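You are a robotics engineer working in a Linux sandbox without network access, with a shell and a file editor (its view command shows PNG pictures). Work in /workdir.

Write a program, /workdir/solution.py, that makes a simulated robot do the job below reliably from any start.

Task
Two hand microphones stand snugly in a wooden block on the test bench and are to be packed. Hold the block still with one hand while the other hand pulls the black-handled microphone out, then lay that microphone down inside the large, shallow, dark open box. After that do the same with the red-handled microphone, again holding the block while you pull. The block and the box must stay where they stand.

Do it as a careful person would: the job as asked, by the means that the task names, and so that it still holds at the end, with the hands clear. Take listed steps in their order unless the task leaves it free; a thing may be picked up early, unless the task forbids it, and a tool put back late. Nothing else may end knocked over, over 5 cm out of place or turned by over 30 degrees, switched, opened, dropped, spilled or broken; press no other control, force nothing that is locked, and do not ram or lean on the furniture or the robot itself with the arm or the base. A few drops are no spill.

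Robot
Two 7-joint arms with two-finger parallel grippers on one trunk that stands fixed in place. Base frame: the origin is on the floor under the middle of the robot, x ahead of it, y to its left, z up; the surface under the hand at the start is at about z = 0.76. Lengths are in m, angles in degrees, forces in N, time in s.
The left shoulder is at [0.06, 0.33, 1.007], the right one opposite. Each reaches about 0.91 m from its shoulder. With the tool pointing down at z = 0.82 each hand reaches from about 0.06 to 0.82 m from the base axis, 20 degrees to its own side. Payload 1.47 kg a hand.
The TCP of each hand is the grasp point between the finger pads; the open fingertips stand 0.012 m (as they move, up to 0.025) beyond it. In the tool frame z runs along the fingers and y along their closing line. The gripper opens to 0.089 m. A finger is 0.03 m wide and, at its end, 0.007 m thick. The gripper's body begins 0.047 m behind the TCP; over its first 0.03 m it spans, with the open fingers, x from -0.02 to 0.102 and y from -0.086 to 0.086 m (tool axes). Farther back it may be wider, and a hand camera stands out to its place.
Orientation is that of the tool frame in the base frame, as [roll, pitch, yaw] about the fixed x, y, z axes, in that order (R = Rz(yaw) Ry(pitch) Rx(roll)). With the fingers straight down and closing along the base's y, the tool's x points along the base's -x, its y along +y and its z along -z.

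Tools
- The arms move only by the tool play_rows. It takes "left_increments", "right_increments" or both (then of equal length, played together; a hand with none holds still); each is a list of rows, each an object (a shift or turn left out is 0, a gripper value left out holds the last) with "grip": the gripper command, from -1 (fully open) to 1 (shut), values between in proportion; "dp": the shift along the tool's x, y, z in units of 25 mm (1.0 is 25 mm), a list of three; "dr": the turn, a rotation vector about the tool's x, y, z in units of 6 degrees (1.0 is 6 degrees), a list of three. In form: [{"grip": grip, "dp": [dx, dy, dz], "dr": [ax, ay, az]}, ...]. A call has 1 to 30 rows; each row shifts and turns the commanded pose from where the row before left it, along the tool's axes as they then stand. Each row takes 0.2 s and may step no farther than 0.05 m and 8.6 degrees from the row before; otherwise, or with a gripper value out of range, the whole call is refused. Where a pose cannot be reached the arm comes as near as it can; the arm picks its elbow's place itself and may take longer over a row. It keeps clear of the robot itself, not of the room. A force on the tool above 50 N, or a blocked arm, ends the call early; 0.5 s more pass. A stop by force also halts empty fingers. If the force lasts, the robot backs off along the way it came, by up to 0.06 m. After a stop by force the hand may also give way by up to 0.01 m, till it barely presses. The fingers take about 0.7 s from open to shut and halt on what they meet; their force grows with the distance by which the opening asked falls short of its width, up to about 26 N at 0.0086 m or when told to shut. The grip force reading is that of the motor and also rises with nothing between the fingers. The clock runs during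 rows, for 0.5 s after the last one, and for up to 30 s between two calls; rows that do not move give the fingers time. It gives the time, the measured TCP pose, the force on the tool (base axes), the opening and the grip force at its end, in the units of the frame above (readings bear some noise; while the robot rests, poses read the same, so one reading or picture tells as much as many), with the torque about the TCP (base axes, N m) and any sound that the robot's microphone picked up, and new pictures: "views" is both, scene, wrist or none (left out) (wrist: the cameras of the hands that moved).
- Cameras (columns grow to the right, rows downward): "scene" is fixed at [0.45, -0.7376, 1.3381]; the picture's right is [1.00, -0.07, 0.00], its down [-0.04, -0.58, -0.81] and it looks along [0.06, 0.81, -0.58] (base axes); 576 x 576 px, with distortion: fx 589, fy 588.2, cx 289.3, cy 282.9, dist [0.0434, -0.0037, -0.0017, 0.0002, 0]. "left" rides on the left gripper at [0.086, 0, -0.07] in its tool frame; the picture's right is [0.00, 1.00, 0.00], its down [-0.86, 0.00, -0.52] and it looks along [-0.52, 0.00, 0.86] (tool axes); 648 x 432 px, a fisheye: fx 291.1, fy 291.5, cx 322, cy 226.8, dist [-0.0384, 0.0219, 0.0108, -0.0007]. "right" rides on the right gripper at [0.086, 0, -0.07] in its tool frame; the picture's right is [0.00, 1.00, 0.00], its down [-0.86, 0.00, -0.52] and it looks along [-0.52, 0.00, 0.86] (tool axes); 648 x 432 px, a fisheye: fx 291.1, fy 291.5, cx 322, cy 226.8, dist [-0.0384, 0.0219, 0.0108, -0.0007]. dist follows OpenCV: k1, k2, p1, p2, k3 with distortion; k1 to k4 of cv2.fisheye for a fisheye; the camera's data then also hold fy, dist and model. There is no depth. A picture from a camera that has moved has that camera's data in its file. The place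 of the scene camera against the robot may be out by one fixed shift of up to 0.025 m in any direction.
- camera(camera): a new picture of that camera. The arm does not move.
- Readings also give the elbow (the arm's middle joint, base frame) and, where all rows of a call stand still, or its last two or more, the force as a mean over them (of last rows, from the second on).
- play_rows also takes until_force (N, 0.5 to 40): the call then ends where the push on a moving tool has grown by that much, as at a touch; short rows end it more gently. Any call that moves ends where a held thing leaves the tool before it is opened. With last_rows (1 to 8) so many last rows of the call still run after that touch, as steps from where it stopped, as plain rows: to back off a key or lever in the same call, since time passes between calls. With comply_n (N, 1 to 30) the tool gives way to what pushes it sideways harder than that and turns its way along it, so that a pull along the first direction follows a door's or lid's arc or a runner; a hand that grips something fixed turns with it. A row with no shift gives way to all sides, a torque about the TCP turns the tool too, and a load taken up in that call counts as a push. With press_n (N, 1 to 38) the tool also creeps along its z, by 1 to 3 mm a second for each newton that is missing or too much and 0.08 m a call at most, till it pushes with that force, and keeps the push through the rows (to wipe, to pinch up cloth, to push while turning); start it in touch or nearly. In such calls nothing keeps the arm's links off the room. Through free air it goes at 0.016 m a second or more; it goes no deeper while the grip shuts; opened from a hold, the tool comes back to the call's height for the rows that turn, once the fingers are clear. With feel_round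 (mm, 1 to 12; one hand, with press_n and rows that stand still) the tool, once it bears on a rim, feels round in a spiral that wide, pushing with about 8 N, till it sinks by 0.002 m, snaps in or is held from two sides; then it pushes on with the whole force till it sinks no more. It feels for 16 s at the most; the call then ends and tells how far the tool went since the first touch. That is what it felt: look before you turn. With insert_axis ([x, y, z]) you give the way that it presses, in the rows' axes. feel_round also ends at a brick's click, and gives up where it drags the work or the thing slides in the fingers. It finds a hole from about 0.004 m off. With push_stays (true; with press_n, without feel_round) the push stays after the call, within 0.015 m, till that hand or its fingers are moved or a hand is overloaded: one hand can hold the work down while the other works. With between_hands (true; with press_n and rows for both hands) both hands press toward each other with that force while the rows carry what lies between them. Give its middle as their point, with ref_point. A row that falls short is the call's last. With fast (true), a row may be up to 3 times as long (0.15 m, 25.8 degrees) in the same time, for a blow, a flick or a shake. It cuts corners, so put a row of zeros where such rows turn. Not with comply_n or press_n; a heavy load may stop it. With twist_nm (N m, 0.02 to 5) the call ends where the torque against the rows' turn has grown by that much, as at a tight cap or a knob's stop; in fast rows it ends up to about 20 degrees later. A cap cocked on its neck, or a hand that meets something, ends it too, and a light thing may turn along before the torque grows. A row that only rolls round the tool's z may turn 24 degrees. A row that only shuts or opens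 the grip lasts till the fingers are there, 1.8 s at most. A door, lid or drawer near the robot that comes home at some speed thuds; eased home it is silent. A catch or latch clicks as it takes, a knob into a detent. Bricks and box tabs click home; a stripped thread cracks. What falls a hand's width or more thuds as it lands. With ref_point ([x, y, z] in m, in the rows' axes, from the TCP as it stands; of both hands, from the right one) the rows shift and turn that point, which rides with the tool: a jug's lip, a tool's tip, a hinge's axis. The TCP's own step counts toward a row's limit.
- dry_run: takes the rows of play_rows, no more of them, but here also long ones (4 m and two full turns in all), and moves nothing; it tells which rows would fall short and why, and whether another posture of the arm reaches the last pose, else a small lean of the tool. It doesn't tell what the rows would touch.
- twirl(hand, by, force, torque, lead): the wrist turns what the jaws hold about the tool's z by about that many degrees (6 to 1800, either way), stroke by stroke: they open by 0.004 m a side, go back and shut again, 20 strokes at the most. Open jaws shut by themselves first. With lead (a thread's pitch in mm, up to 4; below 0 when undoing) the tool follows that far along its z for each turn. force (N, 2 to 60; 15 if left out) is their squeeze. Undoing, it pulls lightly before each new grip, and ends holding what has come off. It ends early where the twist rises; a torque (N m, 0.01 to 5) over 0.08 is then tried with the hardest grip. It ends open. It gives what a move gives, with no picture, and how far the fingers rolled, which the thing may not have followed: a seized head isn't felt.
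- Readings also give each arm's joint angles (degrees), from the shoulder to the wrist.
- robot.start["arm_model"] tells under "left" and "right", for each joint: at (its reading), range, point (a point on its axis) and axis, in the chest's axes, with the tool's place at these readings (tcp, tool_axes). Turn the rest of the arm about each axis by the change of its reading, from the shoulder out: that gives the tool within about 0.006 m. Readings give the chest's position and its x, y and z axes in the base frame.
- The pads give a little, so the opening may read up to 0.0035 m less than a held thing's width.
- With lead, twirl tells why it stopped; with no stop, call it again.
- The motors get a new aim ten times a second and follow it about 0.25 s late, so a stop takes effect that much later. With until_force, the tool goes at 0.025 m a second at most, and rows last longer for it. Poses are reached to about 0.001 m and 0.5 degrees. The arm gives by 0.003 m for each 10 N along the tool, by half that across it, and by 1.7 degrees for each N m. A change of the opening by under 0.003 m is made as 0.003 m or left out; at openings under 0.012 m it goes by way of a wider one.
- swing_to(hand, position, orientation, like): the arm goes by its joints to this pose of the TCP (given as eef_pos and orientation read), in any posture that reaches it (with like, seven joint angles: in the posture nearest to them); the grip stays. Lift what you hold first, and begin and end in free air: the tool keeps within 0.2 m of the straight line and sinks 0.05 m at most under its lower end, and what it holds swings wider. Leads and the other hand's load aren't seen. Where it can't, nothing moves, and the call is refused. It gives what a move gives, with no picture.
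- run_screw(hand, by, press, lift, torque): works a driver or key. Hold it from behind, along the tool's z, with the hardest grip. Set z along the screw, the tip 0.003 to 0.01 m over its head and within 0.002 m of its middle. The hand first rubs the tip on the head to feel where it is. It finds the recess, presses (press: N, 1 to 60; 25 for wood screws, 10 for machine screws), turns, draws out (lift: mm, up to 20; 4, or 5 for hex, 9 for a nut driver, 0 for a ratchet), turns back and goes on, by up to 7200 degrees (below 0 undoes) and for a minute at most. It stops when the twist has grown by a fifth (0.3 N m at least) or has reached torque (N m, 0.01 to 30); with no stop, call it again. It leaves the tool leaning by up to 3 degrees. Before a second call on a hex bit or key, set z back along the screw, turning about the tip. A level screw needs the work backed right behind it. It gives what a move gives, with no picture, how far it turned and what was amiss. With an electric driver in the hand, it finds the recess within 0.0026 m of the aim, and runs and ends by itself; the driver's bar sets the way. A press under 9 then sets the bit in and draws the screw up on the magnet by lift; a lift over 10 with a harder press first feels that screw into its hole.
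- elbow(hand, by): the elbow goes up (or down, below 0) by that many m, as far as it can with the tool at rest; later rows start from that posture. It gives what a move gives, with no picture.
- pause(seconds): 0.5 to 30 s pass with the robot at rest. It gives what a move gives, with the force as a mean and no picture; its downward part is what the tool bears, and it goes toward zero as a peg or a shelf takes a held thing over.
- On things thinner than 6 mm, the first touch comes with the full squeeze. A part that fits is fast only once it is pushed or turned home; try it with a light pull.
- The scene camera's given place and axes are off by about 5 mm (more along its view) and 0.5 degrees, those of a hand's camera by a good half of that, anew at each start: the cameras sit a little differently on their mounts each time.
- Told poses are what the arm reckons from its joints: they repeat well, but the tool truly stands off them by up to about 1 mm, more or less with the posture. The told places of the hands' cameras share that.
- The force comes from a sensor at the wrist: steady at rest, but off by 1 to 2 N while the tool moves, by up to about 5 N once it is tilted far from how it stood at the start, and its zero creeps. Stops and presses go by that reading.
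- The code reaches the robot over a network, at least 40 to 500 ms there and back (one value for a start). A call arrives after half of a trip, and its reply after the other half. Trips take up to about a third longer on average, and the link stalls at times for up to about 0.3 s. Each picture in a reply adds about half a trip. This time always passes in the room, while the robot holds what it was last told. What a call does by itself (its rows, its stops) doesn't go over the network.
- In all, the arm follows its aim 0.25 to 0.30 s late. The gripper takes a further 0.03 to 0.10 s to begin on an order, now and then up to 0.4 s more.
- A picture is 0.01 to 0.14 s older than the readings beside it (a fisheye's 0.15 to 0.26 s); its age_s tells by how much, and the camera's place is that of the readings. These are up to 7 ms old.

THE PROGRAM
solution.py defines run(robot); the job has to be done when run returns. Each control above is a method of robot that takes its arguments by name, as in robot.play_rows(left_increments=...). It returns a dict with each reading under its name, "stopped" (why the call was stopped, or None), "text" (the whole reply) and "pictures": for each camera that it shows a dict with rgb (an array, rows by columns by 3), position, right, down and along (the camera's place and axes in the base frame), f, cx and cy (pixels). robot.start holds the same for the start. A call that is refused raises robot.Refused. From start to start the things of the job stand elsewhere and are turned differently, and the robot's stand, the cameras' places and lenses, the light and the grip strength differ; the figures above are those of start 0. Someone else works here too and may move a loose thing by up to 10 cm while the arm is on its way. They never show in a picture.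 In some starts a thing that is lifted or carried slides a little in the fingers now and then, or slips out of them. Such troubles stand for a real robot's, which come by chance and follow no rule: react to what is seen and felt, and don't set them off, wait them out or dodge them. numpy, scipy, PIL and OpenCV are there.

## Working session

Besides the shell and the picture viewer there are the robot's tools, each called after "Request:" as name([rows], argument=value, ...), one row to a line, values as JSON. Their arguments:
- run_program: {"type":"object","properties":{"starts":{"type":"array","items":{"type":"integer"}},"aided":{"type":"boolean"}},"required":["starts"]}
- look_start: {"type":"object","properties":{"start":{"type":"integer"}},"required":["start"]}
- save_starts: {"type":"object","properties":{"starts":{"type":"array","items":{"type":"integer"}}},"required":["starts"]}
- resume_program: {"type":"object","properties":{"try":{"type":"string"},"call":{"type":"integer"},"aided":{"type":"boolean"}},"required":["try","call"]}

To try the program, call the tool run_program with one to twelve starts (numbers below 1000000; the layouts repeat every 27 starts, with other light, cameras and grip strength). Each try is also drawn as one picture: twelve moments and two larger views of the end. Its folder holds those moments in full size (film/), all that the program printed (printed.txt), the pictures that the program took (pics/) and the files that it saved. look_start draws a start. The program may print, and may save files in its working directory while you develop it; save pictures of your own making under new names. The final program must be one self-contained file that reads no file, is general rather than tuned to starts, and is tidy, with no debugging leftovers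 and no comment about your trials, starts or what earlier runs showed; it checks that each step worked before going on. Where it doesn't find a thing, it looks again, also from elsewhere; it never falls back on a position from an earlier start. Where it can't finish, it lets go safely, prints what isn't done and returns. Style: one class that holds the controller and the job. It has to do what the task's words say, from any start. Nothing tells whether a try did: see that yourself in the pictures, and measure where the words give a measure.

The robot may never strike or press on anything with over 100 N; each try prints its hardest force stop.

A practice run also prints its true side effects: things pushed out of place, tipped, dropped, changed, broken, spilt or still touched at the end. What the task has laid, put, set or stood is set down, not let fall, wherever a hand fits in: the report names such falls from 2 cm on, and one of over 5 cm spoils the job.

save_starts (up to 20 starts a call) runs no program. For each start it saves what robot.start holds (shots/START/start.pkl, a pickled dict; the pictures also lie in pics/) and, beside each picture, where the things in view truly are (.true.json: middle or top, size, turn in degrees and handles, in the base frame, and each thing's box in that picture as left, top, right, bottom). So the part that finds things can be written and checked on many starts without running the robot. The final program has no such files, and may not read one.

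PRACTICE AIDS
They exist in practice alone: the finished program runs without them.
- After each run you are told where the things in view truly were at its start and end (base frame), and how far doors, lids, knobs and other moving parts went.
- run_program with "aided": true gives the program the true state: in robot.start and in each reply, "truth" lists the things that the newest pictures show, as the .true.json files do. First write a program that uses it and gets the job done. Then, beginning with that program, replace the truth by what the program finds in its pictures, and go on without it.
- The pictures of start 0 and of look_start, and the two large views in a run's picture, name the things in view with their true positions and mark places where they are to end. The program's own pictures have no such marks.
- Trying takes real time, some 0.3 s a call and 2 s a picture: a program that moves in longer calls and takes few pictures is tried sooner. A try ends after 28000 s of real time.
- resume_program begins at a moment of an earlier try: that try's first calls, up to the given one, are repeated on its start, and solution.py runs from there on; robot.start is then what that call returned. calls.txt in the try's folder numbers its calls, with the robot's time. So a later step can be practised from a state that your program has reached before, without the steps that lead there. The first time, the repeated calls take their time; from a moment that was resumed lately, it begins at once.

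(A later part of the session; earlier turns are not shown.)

Request:
run_program(starts=[216,218,220,222,224,226,229,231,233,238,240,241], aided=true)

```text
start 216: the program ran to its end; ended at 108 s after 70 calls; force stops 0; side effects: none; picture: runs/015_start216/film.png
truly, at the start (base frame, m): microphone block middle [0.785, 0.106, 0.79], turned -75.0 degrees; black hand microphone middle [0.777, 0.135, 0.857], turned -75.0 degrees; flat gift box top [0.466, -0.19, 0.763], turned -138.0 degrees; red hand microphone middle [0.793, 0.077, 0.857], turned -75.0 degrees; flat gift box middle [0.466, -0.19, 0.778], turned -138.0 degrees; blue AA cell middle [0.652, -0.239, 0.767], turned -100.0 degrees
truly, at the end (base frame, m): microphone block middle [0.784, 0.105, 0.79], turned -74.0 degrees; black hand microphone middle [0.49, -0.225, 0.783], turned -48.0 degrees; flat gift box top [0.466, -0.19, 0.763], turned -138.0 degrees; red hand microphone middle [0.435, -0.161, 0.783], turned -49.0 degrees; flat gift box middle [0.466, -0.19, 0.778], turned -138.0 degrees; blue AA cell middle [0.652, -0.239, 0.767], turned -100.0 degrees; record button middle [0.965, 0.065, 0.805], slid to -0.0 (shut 0.0, open 0.002); recorder power switch middle [0.982, 0.088, 0.806], turned to -12.0 degrees (shut -12.0, open 12.0); stop button middle [0.95, 0.045, 0.805], slid to -0.0 (shut 0.0, open 0.002); erase button middle [0.934, 0.024, 0.805], slid to -0.0 (shut 0.0, open 0.002); clear adapter pack middle [0.594, -0.346, 0.768], turned -144.0 degrees; copy button middle [0.851, -0.032, 0.799], slid to -0.0 (shut 0.0, open 0.002); backup drive power switch middle [0.887, -0.026, 0.8], turned to -12.0 degrees (shut -12.0, open 12.0); green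 AA cell middle [0.711, -0.194, 0.767], turned -121.0 degrees; sponge middle [0.513, -0.428, 0.776]; orange AA cell middle [0.679, -0.304, 0.767], turned -140.0 degrees
truly, parts that move: recorder power switch turns from -12 (shut) to 12 (open) degrees: -12 at the start, -12 to -12 on the way, -12 at the end; record button slides from 0 (shut) to 2 (open) mm: -0 at the start, -0 to -0 on the way, -0 at the end; stop button slides from 0 (shut) to 2 (open) mm: -0 at the start, -0 to -0 on the way, -0 at the end; erase button slides from 0 (shut) to 2 (open) mm: -0 at the start, -0 to -0 on the way, -0 at the end; copy button slides from 0 (shut) to 2 (open) mm: -0 at the start, -0 to -0 on the way, -0 at the end; backup drive power switch turns from -12 (shut) to 12 (open) degrees: -12 at the start, -12 to -12 on the way, -12 at the end; level meter power button slides from 0 (shut) to 2 (open) mm: -0 at the start, -0 to -0 on the way, -0 at the end; cell tester cradle spring contact slides from 0 (shut) to 5 (open) mm: -0 at the start, -0 to -0 on the way, -0 at the end
Both microphones lie in the box.

start 218: the program ran to its end; ended at 120 s after 70 calls; force stops 0; side effects: none; picture: runs/015_start218/film.png
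truly, at the start (base frame, m): microphone block middle [0.82, 0.071, 0.79], turned -75.0 degrees; black hand microphone middle [0.812, 0.1, 0.857], turned -75.0 degrees; flat gift box top [0.567, -0.102, 0.763], turned 42.0 degrees; red hand microphone middle [0.828, 0.042, 0.857], turned -75.0 degrees; flat gift box middle [0.567, -0.102, 0.778], turned 42.0 degrees
truly, at the end (base frame, m): microphone block middle [0.821, 0.071, 0.79], turned -74.0 degrees; black hand microphone middle [0.589, -0.135, 0.783], turned -48.0 degrees; flat gift box top [0.567, -0.102, 0.763], turned 42.0 degrees; red hand microphone middle [0.536, -0.073, 0.783], turned -49.0 degrees; flat gift box middle [0.567, -0.102, 0.778], turned 42.0 degrees; record button middle [1.001, 0.03, 0.805], slid to -0.0 (shut 0.0, open 0.002); recorder power switch middle [1.018, 0.052, 0.806], turned to -12.0 degrees (shut -12.0, open 12.0); stop button middle [0.985, 0.009, 0.805], slid to -0.0 (shut 0.0, open 0.002); erase button middle [0.969, -0.012, 0.805], slid to -0.0 (shut 0.0, open 0.002); copy button middle [0.886, -0.067, 0.799], slid to -0.0 (shut 0.0, open 0.002); backup drive power switch middle [0.922, -0.062, 0.8], turned to -12.0 degrees (shut -12.0, open 12.0); blue AA cell middle [0.687, -0.274, 0.767], turned -100.0 degrees; green AA cell middle [0.746, -0.23, 0.767], turned -121.0 degrees; card backup drive middle [0.898, -0.085, 0.778], turned -146.0 degrees; field recorder middle [1.02, -0.002, 0.781], turned -127.0 degrees; red memory card middle [0.908, -0.1, 0.795], turned -146.0 degrees
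truly, parts that move: recorder power switch turns from -12 (shut) to 12 (open) degrees: -12 at the start, -12 to -12 on the way, -12 at the end; record button slides from 0 (shut) to 2 (open) mm: -0 at the start, -0 to -0 on the way, -0 at the end; stop button slides from 0 (shut) to 2 (open) mm: -0 at the start, -0 to -0 on the way, -0 at the end; erase button slides from 0 (shut) to 2 (open) mm: -0 at the start, -0 to -0 on the way, -0 at the end; copy button slides from 0 (shut) to 2 (open) mm: -0 at the start, -0 to -0 on the way, -0 at the end; backup drive power switch turns from -12 (shut) to 12 (open) degrees: -12 at the start, -12 to -12 on the way, -12 at the end; level meter power button slides from 0 (shut) to 2 (open) mm: -0 at the start, -0 to -0 on the way, -0 at the end; cell tester cradle spring contact slides from 0 (shut) to 5 (open) mm: -0 at the start, -0 to -0 on the way, -0 at the end
Both microphones lie in the box.

start 220: the program ran to its end; ended at 114 s after 70 calls; force stops 0; side effects: none; picture: runs/015_start220/film.png
truly, at the start (base frame, m): microphone block middle [0.82, 0.071, 0.79], turned -75.0 degrees; black hand microphone middle [0.812, 0.1, 0.857], turned -75.0 degrees; flat gift box top [0.552, -0.115, 0.763], turned -129.0 degrees; red hand microphone middle [0.828, 0.042, 0.857], turned -75.0 degrees; flat gift box middle [0.552, -0.115, 0.778], turned -129.0 degrees
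truly, at the end (base frame, m): microphone block middle [0.822, 0.069, 0.79], turned -76.0 degrees; black hand microphone middle [0.601, -0.118, 0.783], turned -39.0 degrees; flat gift box top [0.552, -0.115, 0.763], turned -129.0 degrees; red hand microphone middle [0.519, -0.093, 0.783], turned -39.0 degrees; flat gift box middle [0.552, -0.115, 0.778], turned -129.0 degrees; record button middle [1.001, 0.03, 0.805], slid to -0.0 (shut 0.0, open 0.002); recorder power switch middle [1.018, 0.052, 0.806], turned to -12.0 degrees (shut -12.0, open 12.0); stop button middle [0.985, 0.009, 0.805], slid to -0.0 (shut 0.0, open 0.002); erase button middle [0.969, -0.012, 0.805], slid to -0.0 (shut 0.0, open 0.002); blue AA cell middle [0.687, -0.274, 0.767], turned -100.0 degrees; copy button middle [0.886, -0.067, 0.799], slid to -0.0 (shut 0.0, open 0.002); backup drive power switch middle [0.922, -0.062, 0.8], turned to -12.0 degrees (shut -12.0, open 12.0); green AA cell middle [0.746, -0.23, 0.767], turned -121.0 degrees; card backup drive middle [0.898, -0.085, 0.778], turned -146.0 degrees; field recorder middle [1.02, -0.002, 0.781], turned -127.0 degrees; red memory card middle [0.908, -0.1, 0.795], turned -146.0 degrees
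truly, parts that move: copy button slides from 0 (shut) to 2 (open) mm: -0 at the start, -0 to -0 on the way, -0 at the end; backup drive power switch turns from -12 (shut) to 12 (open) degrees: -12 at the start, -12 to -12 on the way, -12 at the end; cell tester cradle spring contact slides from 0 (shut) to 5 (open) mm: -0 at the start, -0 to -0 on the way, -0 at the end; cell test button slides from 0 (shut) to 2 (open) mm: -0 at the start, -0 to -0 on the way, -0 at the end; erase button slides from 0 (shut) to 2 (open) mm: -0 at the start, -0 to -0 on the way, -0 at the end; recorder power switch turns from -12 (shut) to 12 (open) degrees: -12 at the start, -12 to -12 on the way, -12 at the end; record button slides from 0 (shut) to 2 (open) mm: -0 at the start, -0 to -0 on the way, -0 at the end; stop button slides from 0 (shut) to 2 (open) mm: -0 at the start, -0 to -0 on the way, -0 at the end
Both microphones lie in the box.

start 222: the program ran to its end; ended at 117 s after 70 calls; force stops 0; side effects: none; picture: runs/015_start222/film.png
truly, at the start (base frame, m): microphone block middle [0.785, 0.036, 0.79], turned -75.0 degrees; black hand microphone middle [0.777, 0.064, 0.857], turned -75.0 degrees; flat gift box top [0.441, -0.279, 0.763], turned 50.0 degrees; red hand microphone middle [0.793, 0.007, 0.857], turned -75.0 degrees; flat gift box middle [0.441, -0.279, 0.778], turned 50.0 degrees; blue AA cell middle [0.652, -0.31, 0.767], turned -100.0 degrees; green AA cell middle [0.711, -0.265, 0.767], turned -121.0 degrees; clear adapter pack middle [0.594, -0.417, 0.768], turned -144.0 degrees; white AA cell middle [0.714, -0.325, 0.767], turned -157.0 degrees; orange AA cell middle [0.679, -0.375, 0.767], turned -140.0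 degrees; cell test button middle [0.782, -0.236, 0.785], slid to -0.0 (shut 0.0, open 0.002); sponge middle [0.513, -0.498, 0.776]; cell tester middle [0.806, -0.233, 0.776], turned -125.0 degrees; copy button middle [0.851, -0.103, 0.799], slid to -0.0 (shut 0.0, open 0.002); insulating tape middle [0.778, -0.396, 0.769], turned -135.0 degrees
truly, at the end (base frame, m): microphone block middle [0.785, 0.035, 0.79], turned -75.0 degrees; black hand microphone middle [0.463, -0.322, 0.783], turned -41.0 degrees; flat gift box top [0.441, -0.279, 0.763], turned 50.0 degrees; red hand microphone middle [0.398, -0.266, 0.783], turned -41.0 degrees; flat gift box middle [0.441, -0.279, 0.778], turned 50.0 degrees; record button middle [0.965, -0.005, 0.805], slid to -0.0 (shut 0.0, open 0.002); recorder power switch middle [0.982, 0.017, 0.806], turned to -12.0 degrees (shut -12.0, open 12.0); stop button middle [0.95, -0.026, 0.805], slid to -0.0 (shut 0.0, open 0.002); erase button middle [0.934, -0.047, 0.805], slid to -0.0 (shut 0.0, open 0.002); clear adapter pack middle [0.594, -0.417, 0.768], turned -144.0 degrees; blue AA cell middle [0.652, -0.31, 0.767], turned -100.0 degrees; copy button middle [0.851, -0.103, 0.799], slid to -0.0 (shut 0.0, open 0.002); sponge middle [0.513, -0.498, 0.776]; backup drive power switch middle [0.887, -0.097, 0.8], turned to -12.0 degrees (shut -12.0, open 12.0); card backup drive middle [0.863, -0.12, 0.778], turned -146.0 degrees; field recorder middle [0.984, -0.037, 0.781], turned -127.0 degrees
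truly, parts that move: cell test button slides from 0 (shut) to 2 (open) mm: -0 at the start, -0 to -0 on the way, -0 at the end; copy button slides from 0 (shut) to 2 (open) mm: -0 at the start, -0 to -0 on the way, -0 at the end; recorder power switch turns from -12 (shut) to 12 (open) degrees: -12 at the start, -12 to -12 on the way, -12 at the end; record button slides from 0 (shut) to 2 (open) mm: -0 at the start, -0 to -0 on the way, -0 at the end; stop button slides from 0 (shut) to 2 (open) mm: -0 at the start, -0 to -0 on the way, -0 at the end; erase button slides from 0 (shut) to 2 (open) mm: -0 at the start, -0 to -0 on the way, -0 at the end; backup drive power switch turns from -12 (shut) to 12 (open) degrees: -12 at the start, -12 to -12 on the way, -12 at the end; level meter power button slides from 0 (shut) to 2 (open) mm: -0 at the start, -0 to -0 on the way, -0 at the end
Both microphones lie in the box.

start 224: the program ran to its end; ended at 116 s after 71 calls; force stops 0; side effects: none; picture: runs/015_start224/film.png
truly, at the start (base frame, m): microphone block middle [0.82, 0.071, 0.79], turned -75.0 degrees; black hand microphone middle [0.812, 0.1, 0.857], turned -75.0 degrees; flat gift box top [0.573, -0.112, 0.763], turned -151.0 degrees; red hand microphone middle [0.828, 0.042, 0.857], turned -75.0 degrees; flat gift box middle [0.573, -0.112, 0.778], turned -151.0 degrees; blue AA cell middle [0.687, -0.274, 0.767], turned -100.0 degrees; clear adapter pack middle [0.629, -0.382, 0.768], turned -144.0 degrees; sponge middle [0.548, -0.463, 0.776]; green AA cell middle [0.746, -0.23, 0.767], turned -121.0 degrees; orange AA cell middle [0.714, -0.339, 0.767], turned -140.0 degrees
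truly, at the end (base frame, m): microphone block middle [0.82, 0.07, 0.79], turned -75.0 degrees; black hand microphone middle [0.589, -0.153, 0.783], turned -62.0 degrees; flat gift box top [0.573, -0.112, 0.763], turned -151.0 degrees; red hand microphone middle [0.552, -0.08, 0.783], turned 119.0 degrees; flat gift box middle [0.573, -0.112, 0.778], turned -151.0 degrees; record button middle [1.001, 0.03, 0.805], slid to -0.0 (shut 0.0, open 0.002); recorder power switch middle [1.018, 0.052, 0.806], turned to -12.0 degrees (shut -12.0, open 12.0); stop button middle [0.985, 0.009, 0.805], slid to -0.0 (shut 0.0, open 0.002); blue AA cell middle [0.687, -0.274, 0.767], turned -100.0 degrees; erase button middle [0.969, -0.011, 0.805], slid to -0.0 (shut 0.0, open 0.002); green AA cell middle [0.746, -0.23, 0.767], turned -121.0 degrees; copy button middle [0.886, -0.067, 0.799], slid to -0.0 (shut 0.0, open 0.002); backup drive power switch middle [0.922, -0.061, 0.8], turned to -12.0 degrees (shut -12.0, open 12.0); cell tester cradle spring contact middle [0.833, -0.167, 0.79], slid to -0.0 (shut 0.0, open 0.005); cell test button middle [0.818, -0.201, 0.785], slid to -0.0 (shut 0.0, open 0.002); white AA cell middle [0.75, -0.29, 0.767], turned -157.0 degrees
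truly, parts that move: recorder power switch turns from -12 (shut) to 12 (open) degrees: -12 at the start, -12 to -12 on the way, -12 at the end; record button slides from 0 (shut) to 2 (open) mm: -0 at the start, -0 to -0 on the way, -0 at the end; stop button slides from 0 (shut) to 2 (open) mm: -0 at the start, -0 to -0 on the way, -0 at the end; erase button slides from 0 (shut) to 2 (open) mm: -0 at the start, -0 to -0 on the way, -0 at the end; copy button slides from 0 (shut) to 2 (open) mm: -0 at the start, -0 to -0 on the way, -0 at the end; backup drive power switch turns from -12 (shut) to 12 (open) degrees: -12 at the start, -12 to -12 on the way, -12 at the end; cell tester cradle spring contact slides from 0 (shut) to 5 (open) mm: -0 at the start, -0 to -0 on the way, -0 at the end; cell test button slides from 0 (shut) to 2 (open) mm: -0 at the start, -0 to -0 on the way, -0 at the end
Both microphones lie in the box.

start 226: the program ran to its end; ended at 116 s after 72 calls; force stops 0; side effects: none; picture: runs/015_start226/film.png
truly, at the start (base frame, m): microphone block middle [0.785, 0.036, 0.79], turned -75.0 degrees; black hand microphone middle [0.777, 0.064, 0.857], turned -75.0 degrees; flat gift box top [0.521, -0.159, 0.763], turned 49.0 degrees; red hand microphone middle [0.793, 0.007, 0.857], turned -75.0 degrees; flat gift box middle [0.521, -0.159, 0.778], turned 49.0 degrees; blue AA cell middle [0.652, -0.31, 0.767], turned -100.0 degrees; clear adapter pack middle [0.594, -0.417, 0.768], turned -144.0 degrees; sponge middle [0.513, -0.498, 0.776]; orange AA cell middle [0.679, -0.375, 0.767], turned -140.0 degrees; green AA cell middle [0.711, -0.265, 0.767], turned -121.0 degrees; white AA cell middle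 [0.714, -0.325, 0.767], turned -157.0 degrees; cell test button middle [0.782, -0.236, 0.785], slid to -0.0 (shut 0.0, open 0.002); cell tester middle [0.806, -0.233, 0.776], turned -125.0 degrees; insulating tape middle [0.778, -0.396, 0.769], turned -135.0 degrees
truly, at the end (base frame, m): microphone block middle [0.784, 0.033, 0.79], turned -75.0 degrees; black hand microphone middle [0.556, -0.182, 0.783], turned 140.0 degrees; flat gift box top [0.521, -0.159, 0.763], turned 49.0 degrees; red hand microphone middle [0.495, -0.13, 0.783], turned 140.0 degrees; flat gift box middle [0.521, -0.159, 0.778], turned 49.0 degrees; record button middle [0.965, -0.005, 0.805], slid to -0.0 (shut 0.0, open 0.002); recorder power switch middle [0.982, 0.017, 0.806], turned to -12.0 degrees (shut -12.0, open 12.0); stop button middle [0.95, -0.026, 0.805], slid to -0.0 (shut 0.0, open 0.002); blue AA cell middle [0.652, -0.31, 0.767], turned -100.0 degrees; erase button middle [0.934, -0.047, 0.805], slid to -0.0 (shut 0.0, open 0.002); copy button middle [0.851, -0.103, 0.799], slid to -0.0 (shut 0.0, open 0.002); green AA cell middle [0.711, -0.265, 0.767], turned -121.0 degrees; backup drive power switch middle [0.887, -0.097, 0.8], turned to -12.0 degrees (shut -12.0, open 12.0); card backup drive middle [0.863, -0.12, 0.778], turned -146.0 degrees; white AA cell middle [0.714, -0.325, 0.767], turned -157.0 degrees; field recorder middle [0.984, -0.037, 0.781], turned -127.0 degrees
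truly, parts that move: cell test button slides from 0 (shut) to 2 (open) mm: -0 at the start, -0 to -0 on the way, -0 at the end; recorder power switch turns from -12 (shut) to 12 (open) degrees: -12 at the start, -12 to -12 on the way, -12 at the end; record button slides from 0 (shut) to 2 (open) mm: -0 at the start, -0 to -0 on the way, -0 at the end; stop button slides from 0 (shut) to 2 (open) mm: -0 at the start, -0 to -0 on the way, -0 at the end; erase button slides from 0 (shut) to 2 (open) mm: -0 at the start, -0 to -0 on the way, -0 at the end; copy button slides from 0 (shut) to 2 (open) mm: -0 at the start, -0 to -0 on the way, -0 at the end; backup drive power switch turns from -12 (shut) to 12 (open) degrees: -12 at the start, -12 to -12 on the way, -12 at the end; level meter power button slides from 0 (shut) to 2 (open) mm: -0 at the start, -0 to -0 on the way, -0 at the end
Both microphones lie in the box.

start 229: the program ran to its end; ended at 113 s after 71 calls; force stops 0; side effects: none; picture: runs/015_start229/film.png
truly, at the start (base frame, m): microphone block middle [0.82, 0.142, 0.79], turned -75.0 degrees; black hand microphone middle [0.812, 0.171, 0.857], turned -75.0 degrees; flat gift box top [0.586, -0.044, 0.763], turned 51.0 degrees; red hand microphone middle [0.828, 0.113, 0.857], turned -75.0 degrees; flat gift box middle [0.586, -0.044, 0.778], turned 51.0 degrees; blue AA cell middle [0.687, -0.204, 0.767], turned -100.0 degrees; clear adapter pack middle [0.629, -0.311, 0.768], turned -144.0 degrees; green AA cell middle [0.746, -0.159, 0.767], turned -121.0 degrees; sponge middle [0.548, -0.392, 0.776]; orange AA cell middle [0.714, -0.269, 0.767], turned -140.0 degrees; white AA cell middle [0.75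, -0.219, 0.767], turned -157.0 degrees; cell test button middle [0.818, -0.13, 0.785], slid to -0.0 (shut 0.0, open 0.002)
truly, at the end (base frame, m): microphone block middle [0.82, 0.139, 0.79], turned -74.0 degrees; black hand microphone middle [0.616, -0.07, 0.783], turned 140.0 degrees; flat gift box top [0.586, -0.044, 0.763], turned 51.0 degrees; red hand microphone middle [0.553, -0.019, 0.783], turned -40.0 degrees; flat gift box middle [0.586, -0.044, 0.778], turned 51.0 degrees; blue AA cell middle [0.687, -0.204, 0.767], turned -100.0 degrees; record button middle [1.001, 0.101, 0.805], slid to -0.0 (shut 0.0, open 0.002); recorder power switch middle [1.018, 0.123, 0.806], turned to -12.0 degrees (shut -12.0, open 12.0); stop button middle [0.985, 0.08, 0.805], slid to -0.0 (shut 0.0, open 0.002); erase button middle [0.969, 0.059, 0.805], slid to -0.0 (shut 0.0, open 0.002); copy button middle [0.886, 0.003, 0.799], slid to -0.0 (shut 0.0, open 0.002); green AA cell middle [0.746, -0.159, 0.767], turned -121.0 degrees; backup drive power switch middle [0.922, 0.009, 0.8], turned to -12.0 degrees (shut -12.0, open 12.0); card backup drive middle [0.898, -0.014, 0.778], turned -146.0 degrees; white AA cell middle [0.75, -0.219, 0.767], turned -157.0 degrees; cell test button middle [0.818, -0.13, 0.785], slid to -0.0 (shut 0.0, open 0.002)
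truly, parts that move: cell test button slides from 0 (shut) to 2 (open) mm: -0 at the start, -0 to -0 on the way, -0 at the end; recorder power switch turns from -12 (shut) to 12 (open) degrees: -12 at the start, -12 to -12 on the way, -12 at the end; record button slides from 0 (shut) to 2 (open) mm: -0 at the start, -0 to -0 on the way, -0 at the end; stop button slides from 0 (shut) to 2 (open) mm: -0 at the start, -0 to -0 on the way, -0 at the end; erase button slides from 0 (shut) to 2 (open) mm: -0 at the start, -0 to -0 on the way, -0 at the end; copy button slides from 0 (shut) to 2 (open) mm: -0 at the start, -0 to -0 on the way, -0 at the end; backup drive power switch turns from -12 (shut) to 12 (open) degrees: -12 at the start, -12 to -12 on the way, -12 at the end; cell tester cradle spring contact slides from 0 (shut) to 5 (open) mm: -0 at the start, -0 to -0 on the way, -0 at the end
Both microphones lie in the box.

start 231: the program ran to its end; ended at 127 s after 70 calls; force stops 0; side effects: none; picture: runs/015_start231/film.png
truly, at the start (base frame, m): microphone block middle [0.82, 0.071, 0.79], turned -75.0 degrees; black hand microphone middle [0.812, 0.1, 0.857], turned -75.0 degrees; flat gift box top [0.586, -0.085, 0.763], turned -119.0 degrees; red hand microphone middle [0.828, 0.042, 0.857], turned -75.0 degrees; flat gift box middle [0.586, -0.085, 0.778], turned -119.0 degrees; blue AA cell middle [0.687, -0.274, 0.767], turned -100.0 degrees; clear adapter pack middle [0.629, -0.382, 0.768], turned -144.0 degrees; sponge middle [0.548, -0.463, 0.776]; green AA cell middle [0.746, -0.23, 0.767], turned -121.0 degrees; orange AA cell middle [0.714, -0.339, 0.767], turned -140.0 degrees; white AA cell middle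 [0.75, -0.29, 0.767], turned -157.0 degrees
truly, at the end (base frame, m): microphone block middle [0.822, 0.069, 0.79], turned -76.0 degrees; black hand microphone middle [0.627, -0.102, 0.783], turned -28.0 degrees; flat gift box top [0.586, -0.085, 0.763], turned -119.0 degrees; red hand microphone middle [0.55, -0.067, 0.783], turned 152.0 degrees; flat gift box middle [0.586, -0.085, 0.778], turned -119.0 degrees; record button middle [1.001, 0.03, 0.805], slid to -0.0 (shut 0.0, open 0.002); recorder power switch middle [1.018, 0.052, 0.806], turned to -12.0 degrees (shut -12.0, open 12.0); stop button middle [0.985, 0.009, 0.805], slid to -0.0 (shut 0.0, open 0.002); erase button middle [0.969, -0.011, 0.805], slid to -0.0 (shut 0.0, open 0.002); blue AA cell middle [0.687, -0.274, 0.767], turned -100.0 degrees; green AA cell middle [0.746, -0.23, 0.767], turned -121.0 degrees; copy button middle [0.886, -0.067, 0.799], slid to -0.0 (shut 0.0, open 0.002); backup drive power switch middle [0.922, -0.061, 0.8], turned to -12.0 degrees (shut -12.0, open 12.0); cell tester cradle spring contact middle [0.833, -0.167, 0.79], slid to -0.0 (shut 0.0, open 0.005); cell test button middle [0.818, -0.201, 0.785], slid to -0.0 (shut 0.0, open 0.002); card backup drive middle [0.898, -0.085, 0.778], turned -146.0 degrees
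truly, parts that move: recorder power switch turns from -12 (shut) to 12 (open) degrees: -12 at the start, -12 to -12 on the way, -12 at the end; record button slides from 0 (shut) to 2 (open) mm: -0 at the start, -0 to -0 on the way, -0 at the end; stop button slides from 0 (shut) to 2 (open) mm: -0 at the start, -0 to -0 on the way, -0 at the end; erase button slides from 0 (shut) to 2 (open) mm: -0 at the start, -0 to -0 on the way, -0 at the end; copy button slides from 0 (shut) to 2 (open) mm: -0 at the start, -0 to -0 on the way, -0 at the end; backup drive power switch turns from -12 (shut) to 12 (open) degrees: -12 at the start, -12 to -12 on the way, -12 at the end; cell tester cradle spring contact slides from 0 (shut) to 5 (open) mm: -0 at the start, -0 to -0 on the way, -0 at the end; cell test button slides from 0 (shut) to 2 (open) mm: -0 at the start, -0 to -0 on the way, -0 at the end
Both microphones lie in the box.

start 233: the program ran to its end; ended at 110 s after 70 calls; force stops 0; side effects: none; picture: runs/015_start233/film.png
truly, at the start (base frame, m): microphone block middle [0.82, 0.071, 0.79], turned -75.0 degrees; black hand microphone middle [0.812, 0.1, 0.857], turned -75.0 degrees; flat gift box top [0.403, -0.31, 0.763], turned -143.0 degrees; red hand microphone middle [0.828, 0.042, 0.857], turned -75.0 degrees; flat gift box middle [0.403, -0.31, 0.778], turned -143.0 degrees; blue AA cell middle [0.687, -0.274, 0.767], turned -100.0 degrees; clear adapter pack middle [0.629, -0.382, 0.768], turned -144.0 degrees; sponge middle [0.548, -0.463, 0.776]; green AA cell middle [0.746, -0.23, 0.767], turned -121.0 degrees; orange AA cell middle [0.714, -0.339, 0.767], turned -140.0 degrees; white AA cell middle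 [0.75, -0.29, 0.767], turned -157.0 degrees
truly, at the end (base frame, m): microphone block middle [0.821, 0.07, 0.79], turned -75.0 degrees; black hand microphone middle [0.425, -0.345, 0.783], turned -51.0 degrees; flat gift box top [0.403, -0.31, 0.763], turned -143.0 degrees; red hand microphone middle [0.375, -0.285, 0.783], turned -51.0 degrees; flat gift box middle [0.403, -0.31, 0.778], turned -143.0 degrees; record button middle [1.001, 0.03, 0.805], slid to -0.0 (shut 0.0, open 0.002); recorder power switch middle [1.018, 0.052, 0.806], turned to -12.0 degrees (shut -12.0, open 12.0); stop button middle [0.985, 0.009, 0.805], slid to -0.0 (shut 0.0, open 0.002); sponge middle [0.548, -0.463, 0.776]; erase button middle [0.969, -0.011, 0.805], slid to -0.0 (shut 0.0, open 0.002); copy button middle [0.886, -0.067, 0.799], slid to -0.0 (shut 0.0, open 0.002); backup drive power switch middle [0.922, -0.061, 0.8], turned to -12.0 degrees (shut -12.0, open 12.0); clear adapter pack middle [0.629, -0.382, 0.768], turned -144.0 degrees; card backup drive middle [0.898, -0.085, 0.778], turned -146.0 degrees; field recorder middle [1.02, -0.002, 0.781], turned -127.0 degrees; red memory card middle [0.908, -0.1, 0.795], turned -146.0 degrees
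truly, parts that move: recorder power switch turns from -12 (shut) to 12 (open) degrees: -12 at the start, -12 to -12 on the way, -12 at the end; record button slides from 0 (shut) to 2 (open) mm: -0 at the start, -0 to -0 on the way, -0 at the end; stop button slides from 0 (shut) to 2 (open) mm: -0 at the start, -0 to -0 on the way, -0 at the end; erase button slides from 0 (shut) to 2 (open) mm: -0 at the start, -0 to -0 on the way, -0 at the end; copy button slides from 0 (shut) to 2 (open) mm: -0 at the start, -0 to -0 on the way, -0 at the end; backup drive power switch turns from -12 (shut) to 12 (open) degrees: -12 at the start, -12 to -12 on the way, -12 at the end; cell test button slides from 0 (shut) to 2 (open) mm: -0 at the start, -0 to -0 on the way, -0 at the end; level meter power button slides from 0 (shut) to 2 (open) mm: -0 at the start, -0 to -0 on the way, -0 at the end
Both microphones lie in the box.

start 238: the program ran to its end; ended at 108 s after 70 calls; force stops 0; side effects: none; picture: runs/015_start238/film.png
truly, at the start (base frame, m): microphone block middle [0.785, 0.177, 0.79], turned -75.0 degrees; black hand microphone middle [0.777, 0.206, 0.857], turned -75.0 degrees; flat gift box top [0.342, -0.153, 0.763], turned 44.0 degrees; red hand microphone middle [0.793, 0.148, 0.857], turned -75.0 degrees; flat gift box middle [0.342, -0.153, 0.778], turned 44.0 degrees; blue AA cell middle [0.652, -0.168, 0.767], turned -100.0 degrees; clear adapter pack middle [0.594, -0.276, 0.768], turned -144.0 degrees; sponge middle [0.513, -0.357, 0.776]
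truly, at the end (base frame, m): microphone block middle [0.845, 0.215, 0.79], turned -77.0 degrees; black hand microphone middle [0.354, -0.192, 0.783], turned -46.0 degrees; flat gift box top [0.342, -0.153, 0.763], turned 44.0 degrees; red hand microphone middle [0.292, -0.137, 0.783], turned -47.0 degrees; flat gift box middle [0.342, -0.153, 0.778], turned 44.0 degrees; record button middle [0.965, 0.136, 0.805], slid to -0.0 (shut 0.0, open 0.002); recorder power switch middle [0.982, 0.158, 0.806], turned to -12.0 degrees (shut -12.0, open 12.0); stop button middle [0.95, 0.115, 0.805], slid to -0.0 (shut 0.0, open 0.002); erase button middle [0.934, 0.095, 0.805], slid to -0.0 (shut 0.0, open 0.002); copy button middle [0.851, 0.039, 0.799], slid to -0.0 (shut 0.0, open 0.002); backup drive power switch middle [0.887, 0.045, 0.8], turned to -12.0 degrees (shut -12.0, open 12.0); card backup drive middle [0.863, 0.021, 0.778], turned -146.0 degrees; field recorder middle [0.984, 0.104, 0.781], turned -127.0 degrees; red memory card middle [0.873, 0.006, 0.795], turned -146.0 degrees; sponge middle [0.513, -0.357, 0.776]; blue memory card middle [1.002, 0.056, 0.801], turned -127.0 degrees
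truly, parts that move: copy button slides from 0 (shut) to 2 (open) mm: -0 at the start, -0 to -0 on the way, -0 at the end; backup drive power switch turns from -12 (shut) to 12 (open) degrees: -12 at the start, -12 to -12 on the way, -12 at the end; cell tester cradle spring contact slides from 0 (shut) to 5 (open) mm: -0 at the start, -0 to -0 on the way, -0 at the end; cell test button slides from 0 (shut) to 2 (open) mm: -0 at the start, -0 to -0 on the way, -0 at the end; recorder power switch turns from -12 (shut) to 12 (open) degrees: -12 at the start, -12 to -12 on the way, -12 at the end; record button slides from 0 (shut) to 2 (open) mm: -0 at the start, -0 to -0 on the way, -0 at the end; stop button slides from 0 (shut) to 2 (open) mm: -0 at the start, -0 to -0 on the way, -0 at the end; erase button slides from 0 (shut) to 2 (open) mm: -0 at the start, -0 to -0 on the way, -0 at the end
Both microphones lie in the box.

start 240: the program ran to its end; ended at 135 s after 76 calls; force stops 0; side effects: none; picture: runs/015_start240/film.png
truly, at the start (base frame, m): microphone block middle [0.856, 0.106, 0.79], turned -75.0 degrees; black hand microphone middle [0.848, 0.135, 0.857], turned -75.0 degrees; flat gift box top [0.538, -0.16, 0.763], turned -145.0 degrees; red hand microphone middle [0.863, 0.077, 0.857], turned -75.0 degrees; flat gift box middle [0.538, -0.16, 0.778], turned -145.0 degrees
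truly, at the end (base frame, m): microphone block middle [0.856, 0.107, 0.79], turned -75.0 degrees; black hand microphone middle [0.561, -0.192, 0.783], turned 150.0 degrees; flat gift box top [0.538, -0.16, 0.763], turned -145.0 degrees; red hand microphone middle [0.529, -0.133, 0.783], turned 32.0 degrees; flat gift box middle [0.538, -0.16, 0.778], turned -145.0 degrees; sponge middle [0.583, -0.428, 0.776]; blue AA cell middle [0.723, -0.239, 0.767], turned -100.0 degrees; green AA cell middle [0.781, -0.194, 0.767], turned -121.0 degrees; clear adapter pack middle [0.665, -0.346, 0.768], turned -144.0 degrees; white AA cell middle [0.785, -0.254, 0.767], turned -157.0 degrees; orange AA cell middle [0.75, -0.304, 0.767], turned -140.0 degrees; cell test button middle [0.853, -0.165, 0.785], slid to -0.0 (shut 0.0, open 0.002); spare XLR plug middle [0.73, -0.602, 0.773], turned 39.0 degrees
truly, parts that move: copy button slides from 0 (shut) to 2 (open) mm: -0 at the start, -0 to -0 on the way, -0 at the end; stop button slides from 0 (shut) to 2 (open) mm: -0 at the start, -0 to -0 on the way, -0 at the end; erase button slides from 0 (shut) to 2 (open) mm: -0 at the start, -0 to -0 on the way, -0 at the end; record button slides from 0 (shut) to 2 (open) mm: -0 at the start, -0 to -0 on the way, -0 at the end; recorder power switch turns from -12 (shut) to 12 (open) degrees: -12 at the start, -12 to -12 on the way, -12 at the end; backup drive power switch turns from -12 (shut) to 12 (open) degrees: -12 at the start, -12 to -12 on the way, -12 at the end; cell test button slides from 0 (shut) to 2 (open) mm: -0 at the start, -0 to -0 on the way, -0 at the end; cell tester cradle spring contact slides from 0 (shut) to 5 (open) mm: -0 at the start, -0 to -0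 on the way, -0 at the end
Both microphones lie in the box.

start 241: the program ran to its end; ended at 146 s after 78 calls; force stops 0; side effects: none; picture: runs/015_start241/film.png
truly, at the start (base frame, m): microphone block middle [0.856, 0.106, 0.79], turned -75.0 degrees; black hand microphone middle [0.848, 0.135, 0.857], turned -75.0 degrees; flat gift box top [0.421, -0.254, 0.763], turned -41.0 degrees; red hand microphone middle [0.863, 0.077, 0.857], turned -75.0 degrees; flat gift box middle [0.421, -0.254, 0.778], turned -41.0 degrees; sponge middle [0.583, -0.428, 0.776]; clear adapter pack middle [0.665, -0.346, 0.768], turned -144.0 degrees; blue AA cell middle [0.723, -0.239, 0.767], turned -100.0 degrees
truly, at the end (base frame, m): microphone block middle [0.856, 0.107, 0.79], turned -75.0 degrees; black hand microphone middle [0.447, -0.227, 0.784], turned 56.0 degrees; flat gift box top [0.421, -0.254, 0.763], turned -41.0 degrees; red hand microphone middle [0.394, -0.288, 0.784], turned 54.0 degrees; flat gift box middle [0.421, -0.254, 0.778], turned -41.0 degrees; sponge middle [0.583, -0.428, 0.776]; clear adapter pack middle [0.665, -0.346, 0.768], turned -144.0 degrees; blue AA cell middle [0.723, -0.239, 0.767], turned -100.0 degrees; spare XLR plug middle [0.73, -0.602, 0.773], turned 39.0 degrees; orange AA cell middle [0.75, -0.304, 0.767], turned -140.0 degrees
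truly, parts that move: copy button slides from 0 (shut) to 2 (open) mm: -0 at the start, -0 to -0 on the way, -0 at the end; erase button slides from 0 (shut) to 2 (open) mm: -0 at the start, -0 to -0 on the way, -0 at the end; stop button slides from 0 (shut) to 2 (open) mm: -0 at the start, -0 to -0 on the way, -0 at the end; record button slides from 0 (shut) to 2 (open) mm: -0 at the start, -0 to -0 on the way, -0 at the end; backup drive power switch turns from -12 (shut) to 12 (open) degrees: -12 at the start, -12 to -12 on the way, -12 at the end; recorder power switch turns from -12 (shut) to 12 (open) degrees: -12 at the start, -12 to -12 on the way, -12 at the end; cell test button slides from 0 (shut) to 2 (open) mm: -0 at the start, -0 to -0 on the way, -0 at the end; cell tester cradle spring contact slides from 0 (shut) to 5 (open) mm: -0 at the start, -0 to -0 on the way, -0 at the end
Both microphones lie in the box.
```

```bash
cd /workdir && ls && wc -l src/*.py && grep -n 'MOVED' runs/015_start238/log.txt | head -20; ls runs/015_start238
```

```text
dev
mk.sh
pics
runs
shots
solution.py
src
start0
view
   66 src/aided.py
  155 src/head.py
   12 src/hook_drop.py
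    8 src/hook_shift.py
  536 src/job.py
   71 src/logged.py
  332 src/vision.py
 1180 total
89:!!MOVED microphone block [ 0.788  0.177  0.79  -0.076] [ 0.845  0.215  0.79  -0.077] t 107.9
calls.txt
film
film.png
log.txt
o00.pkl
o01.pkl
o02.pkl
o03.pkl
o04.pkl
o05.pkl
o06.pkl
o07.pkl
o08.pkl
o09.pkl
o10.pkl
o11.pkl
o12.pkl
o13.pkl
o14.pkl
o15.pkl
o16.pkl
o17.pkl
o18.pkl
o19.pkl
o20.pkl
o21.pkl
o22.pkl
o23.pkl
o24.pkl
pics
printed.txt
solution.py
```

```bash
cd /workdir && cat mk.sh && cat dev/see.sh && cat src/head.py src/logged.py
```

```text
#!/bin/bash
cd /workdir
if [ "$1" = final ]; then cat src/head.py src/vision.py src/job.py > solution.py; printf '\n\ndef run(robot):\n    Packer(robot).run()\n' >> solution.py
else cat src/head.py src/vision.py src/job.py > solution.py; if [ -n "$1" ]; then sed "/#HOOK/r src/$1" src/logged.py >> solution.py; else cat src/logged.py >> solution.py; fi; fi
python3 -m py_compile solution.py; rm -rf __pycache__; wc -l solution.py
#!/bin/bash
# see.sh run start [lines]
grep -E "SEE|!!|DONE|picture" /workdir/runs/$1_start$2/log.txt | sed -E 's/\[[-0-9. e]+\] like/like/; s/ +/ /g; s/find_//' | awk '/picture/{p=p" #"$2; next} {print $0 p; p=""}' | head -${3:-30} | cut -c1-170
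"""Packs two hand microphones from their wooden block into the shallow box.

Lengths are in metres, in the robot's base frame. A pose is a pair (position,
axes), with the tool's x, y and z axes as the columns of the second.
"""
from itertools import product

import cv2
import numpy as np
from scipy.spatial.transform import Rotation

UP = np.array([0.0, 0.0, 1.0])
HANDS, COLOURS = ("left", "right"), ("black", "red")
OTHER = {"left": "right", "right": "left", "black": "red", "red": "black"}

# The things of the job.
BENCH = 0.76
BLOCK = np.array([0.12, 0.07, 0.06])
BOX = np.array([0.292, 0.217, 0.036])
BOX_WALL, BOX_FLOOR = 0.006, 0.003
SEAT = {"black": -0.03, "red": 0.03}  # along the block, from its middle
PLACE = {"black": 0.04, "red": -0.04}  # across the box, away from the robot
HEAD_RADIUS, TAIL_RADIUS = 0.024, 0.013
HEAD_BALLS = (0.049, 0.063)  # the head spans two balls, this far up from the middle
HEAD_ALONG, TAIL_ALONG = np.mean(HEAD_BALLS), -0.085
STANDING_EDGE = {"black": "darkness", "red": "redness"}  # what sets a handle off from its background
LYING_EDGE = {"black": "blueness", "red": "redness"}
STANDING, LYING = 0.097, 0.02  # height of a microphone's middle over its support
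LYING_RISE = 4.5  # degrees: the head lies higher than the tail

# The hands.
FULL_OPENING = 0.089
FINGER_OUTLINE = np.array([  # as its camera sees it, from the pad's face
    [-0.015, 0.0, -0.02], [-0.015, 0.0, 0.011], [0.015, 0.0, 0.011], [0.015, 0.007, 0.012], [0.015, 0.007, -0.004]])
HAND_BALLS = np.array([  # centre in the tool frame, radius
    [0.0, 0.03, -0.06, 0.035], [0.0, -0.03, -0.06, 0.035], [0.086, 0.0, -0.07, 0.03],
    [0.0, 0.0, -0.13, 0.06], [0.0, 0.0, -0.22, 0.06]])
GRASPS = (  # head towards the hand's camera (1) or away from it (-1); how far up from the middle
    (1, 0.009), (-1, 0.009), (1, -0.025), (-1, -0.025))
GRASP_DEPTH, GRASP_PITCH = 0.012, 25  # the handle's axis beyond the TCP; the fingers' slant to the tail
CLEAR_HEIGHT, TRAVEL_HEIGHT = 0.97, 1.04
LOOKOUTS = (  # for each hand: x, y and the heading in degrees
    {"left": (0.55, 0.28, -30), "right": (0.36, -0.36, 35)},
    {"left": (0.42, 0.12, -30), "right": (0.55, -0.3, 45)})
LEAST_EASE, LEAST_LIKENESS = 0.02, 0.5
MOST_TROUBLES, MOST_ALIKE = 7, 3


def unit(vector):
    return vector / np.linalg.norm(vector, axis=-1, keepdims=True)


def turn(rotation_vector):
    return Rotation.from_rotvec(rotation_vector).as_matrix()


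def turn_between(a, b):
    return Rotation.from_matrix(b @ a.T).as_rotvec()


def level(yaw):
    """The level unit vector (or vectors) at a yaw in radians."""
    return np.stack([np.cos(yaw), np.sin(yaw), np.zeros_like(yaw)], -1)


def tool_axes(along, ahead, pitch):
    """Tool axes that grasp a rod running along `along`, reaching in along `ahead`."""
    c, s = np.cos(np.radians(pitch)), np.sin(np.radians(pitch))
    x, z = c * along + s * ahead, c * ahead - s * along
    return np.column_stack([x, np.cross(z, x), z])


def shifted(pose, shift):
    return pose[0] + shift, pose[1]


def backed(pose, distance, height=None):
    """The pose drawn back along its fingers, and brought to a height if one is given."""
    position = pose[0] - distance * pose[1][:, 2]
    if height is not None:
        position[2] = height
    return position, pose[1]


def waypoints(path, step=0.02, angle=5):
    """Evenly spaced poses along a path of poses, without its first."""
    poses = []
    for (p, r), (q, s) in zip(path, path[1:]):
        rotation = turn_between(r, s)
        count = int(np.ceil(max(np.linalg.norm(q - p) / step, np.degrees(np.linalg.norm(rotation)) / angle, 1)))
        poses += [(p + t * (q - p), turn(t * rotation) @ r) for t in np.arange(1, count + 1) / count]
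    return poses


def opening_round(along):
    """The opening that leaves the fingers free beside a handle, that far up from its middle."""
    return 2 * handle_radius(along) + 0.021


def grip_for(opening):
    return float(np.clip(1 - 2 * opening / FULL_OPENING, -1, 1))


def forward(arm, joints):
    """Tool positions, tool axes, joint places and Jacobians for rows of joint angles."""
    axes, shift = np.eye(3)[None], np.zeros((len(joints), 3))
    places, spins = [], []
    for i, (point, axis) in enumerate(zip(arm["point"], unit(arm["axis"]))):
        places.append(axes @ point + shift)
        axes = axes @ turn((joints[:, i, None] - np.radians(arm["at"][i])) * axis)
        spins.append(axes @ axis)
        shift = places[-1] - axes @ point
    tcp, places, spins = axes @ arm["tcp"] + shift, np.stack(places, 1), np.stack(spins, 1)
    jacobian = np.concatenate([np.cross(spins, tcp[:, None] - places), 0.2 * spins], 2)
    return tcp, axes @ arm["tool_axes"].T, places, jacobian.transpose(0, 2, 1)


def lowest_point(arm, joints):
    """For rows of joint angles, the height of the lowest point of the forearm and the hand."""
    tcp, axes, places, _ = forward(arm, joints)
    body = (tcp[:, 2, None] + axes[:, 2] @ HAND_BALLS[:, :3].T - HAND_BALLS[:, 3]).min(1)
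    return np.minimum.reduce([tcp[:, 2] - 0.03, body, places[:, 3:5, 2].min(1) - 0.05])


def reach(arm, joints, pose, steps=3):
    """Moves postures to a pose by the least joint motion, as the arm does.

    Also gives each posture's ease: how far it is from a stretched or locked arm,
    from the joints' ends and from the bench. It is 0 where the pose is missed.
    """
    low, high = np.radians(arm["range"]).T
    for step in range(steps + 1):
        tcp, axes, places, jacobian = forward(arm, joints)
        spin = Rotation.from_matrix(pose[1] @ axes.transpose(0, 2, 1)).as_rotvec()
        error = np.hstack([pose[0] - tcp, 0.2 * spin])
        miss = np.linalg.norm(error, axis=1)
        if step < steps:
            back = jacobian.transpose(0, 2, 1)
            damping = (1e-5 + 0.05 * miss ** 2)[:, None, None] * np.eye(6)
            change = (back @ np.linalg.solve(jacobian @ back + damping, error[..., None]))[..., 0]
            change /= np.maximum(1, np.abs(change).max(1, keepdims=True) / 0.3)
            joints = np.clip(joints + change, low, high)
    ease = np.minimum.reduce([np.linalg.svd(jacobian, compute_uv=False)[:, -1],
                              0.2 * np.minimum(joints - low, high - joints).min(1),
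                              places[:, 3:5, 2].min(1) - BENCH - 0.1])
    return joints, np.where(miss < 1e-3, ease, 0)


def follow(arm, joints, path):
    """The postures at the end of a path, and the least ease that each had on the way."""
    ease = np.ones(len(joints))
    for pose in waypoints(path):
        joints, now = reach(arm, joints, pose)
        ease = np.minimum(ease, now)
    return joints, ease


import pickle, time, traceback
_log = open('log.txt', 'w')
def log(*a): _log.write(' '.join(map(str, a)) + '\n'); _log.flush()
np.set_printoptions(precision=4, suppress=True, linewidth=200)
def _wrap(name):
    f = globals()[name]
    def g(*a, **k):
        t = time.process_time(); r = f(*a, **k); J = Logged.me
        n = {'find_block': 'microphone block', 'find_box': 'flat gift box'}.get(name) or a[1] + ' hand microphone'
        e = ''
        if n in J.known and name == 'find_lying':
            t0 = J.known[n]; d = 1000 * (r[0][0] - t0['centre']); ax = r[0][1]
            e = 'err %.1f mm along %.0f across %.0f up %.0f tilt %.0f/%.0f' % (np.linalg.norm(d), d @ ax, d @ np.cross(UP, ax), d[2], np.degrees(np.arccos(ax[2])), t0['tilt'])
        elif n in J.known:
            d = r[0] - J.true(n); per = np.pi if 'box' in name else 2 * np.pi if 'block' in name else np.pi / 2
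            e = 'err %.1f mm %.1f deg' % (1000 * np.linalg.norm(d[:2]), np.degrees((d[2] + per / 2) % per - per / 2))
        log('  SEE', name, a[1] if name != 'find_box' else '', len(a[0]), np.ravel(r[0]), 'like %.2f' % np.ravel(r[1])[0], e, 'cpu %.1f' % (time.process_time() - t), np.round(np.ravel(r[1])[1:], 2) if np.size(r[1]) > 1 else '')
        return r
    globals()[name] = g
for _n in ('find_block', 'find_box', 'find_lying'): _wrap(_n)
class Logged(Packer):
    n = 0; known = {}; prev = {}; hand_prev = {}
    def call(s, control, **k):
        try: o = Packer.call(s, control, **k)
        except s.robot.Refused as e:
            log('!!REFUSED', control, str(e)[:200]); raise
        h = k.get('hand') or k.get('camera') or ('left' if 'left_increments' in k else 'right')
        st = s.state
        who = '/'.join(f.name for f in traceback.extract_stack()[-7:-1] if f.name not in ('call', 'play', 'run', '<module>', '<listcomp>', 'pack'))
        if h in OTHER and control != 'camera':
            log(f"t={st['time']} {control} {who} {h} p={st[h+'_eef_pos']} F={st[h+'_wrist_force']} w={st[h+'_opening']} q={st[h+'_joint angles']}", o['stopped'] or '')
            for l in o['text'].split('\n'):
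                if not l.startswith(('left_', 'right_', 'chest', 'time', 'left joints', 'right joints', 'stopped')): log('    #', l[:200])
        if o.get('pictures'):
            s.n += 1; o['who'] = who; o['standing'] = list(s.standing); o['shift'] = dict(s.camera_shift); pickle.dump(o, open(f'o{s.n:02d}.pkl', 'wb'))
            log(f"  picture {s.n} {who} {h}")
        s.note(o)
        return o
    def note(s, o):
        for t in o.get('truth', []):
            n = t['name']
            if 'top' in t: continue
            s.known[n] = t
            v = np.r_[t['centre'], t.get('yaw', 0) / 1000]
            if 'hand mic' not in n:
                if n in s.prev and np.abs(v - s.prev[n]).max() > .004: log('!!MOVED', n, s.prev[n], v, 't', s.state['time'])
                s.prev[n] = v
                continue
            for h in ('left', 'right'):
                p, R = s.pose(h); l = R.T @ (np.array(t['centre']) - p)
                if .02 < s.state[h + '_opening'] < .045 and np.linalg.norm(l) < .07 and abs(l[1]) < .02:
                    tilt = t['tilt'] - np.degrees(np.arccos((R @ [np.cos(.436), 0, -np.sin(.436)])[2]))
                    l = np.r_[l, tilt / 1000]
                    if n not in s.hand_prev: s.hand_prev[n] = l; log('   inhand', n[:5], l)
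                    elif np.abs(l - s.hand_prev[n]).max() > .004: log('!!SLID', n[:5], s.hand_prev[n], l, 't', s.state['time']); s.hand_prev[n] = l
    def true(s, name):
        t = s.known[name]; return np.array([*t['centre'][:2], np.radians(t['yaw'])])
    def recover(s):
        log('!!RECOVER'); Packer.recover(s)
#HOOK

_print = print
def print(*a): log('!!PRINT' if 'Both' not in a[0] else 'DONE', *a); _print(*a)
def run(robot):
    job = Logged.me = Logged(robot)
    job.note(robot.start); pickle.dump(robot.start, open('o00.pkl', 'wb'))
    try: job.run()
    except Exception as e:
        log('!!CRASH', traceback.format_exc()); _print('CRASH', e)
```

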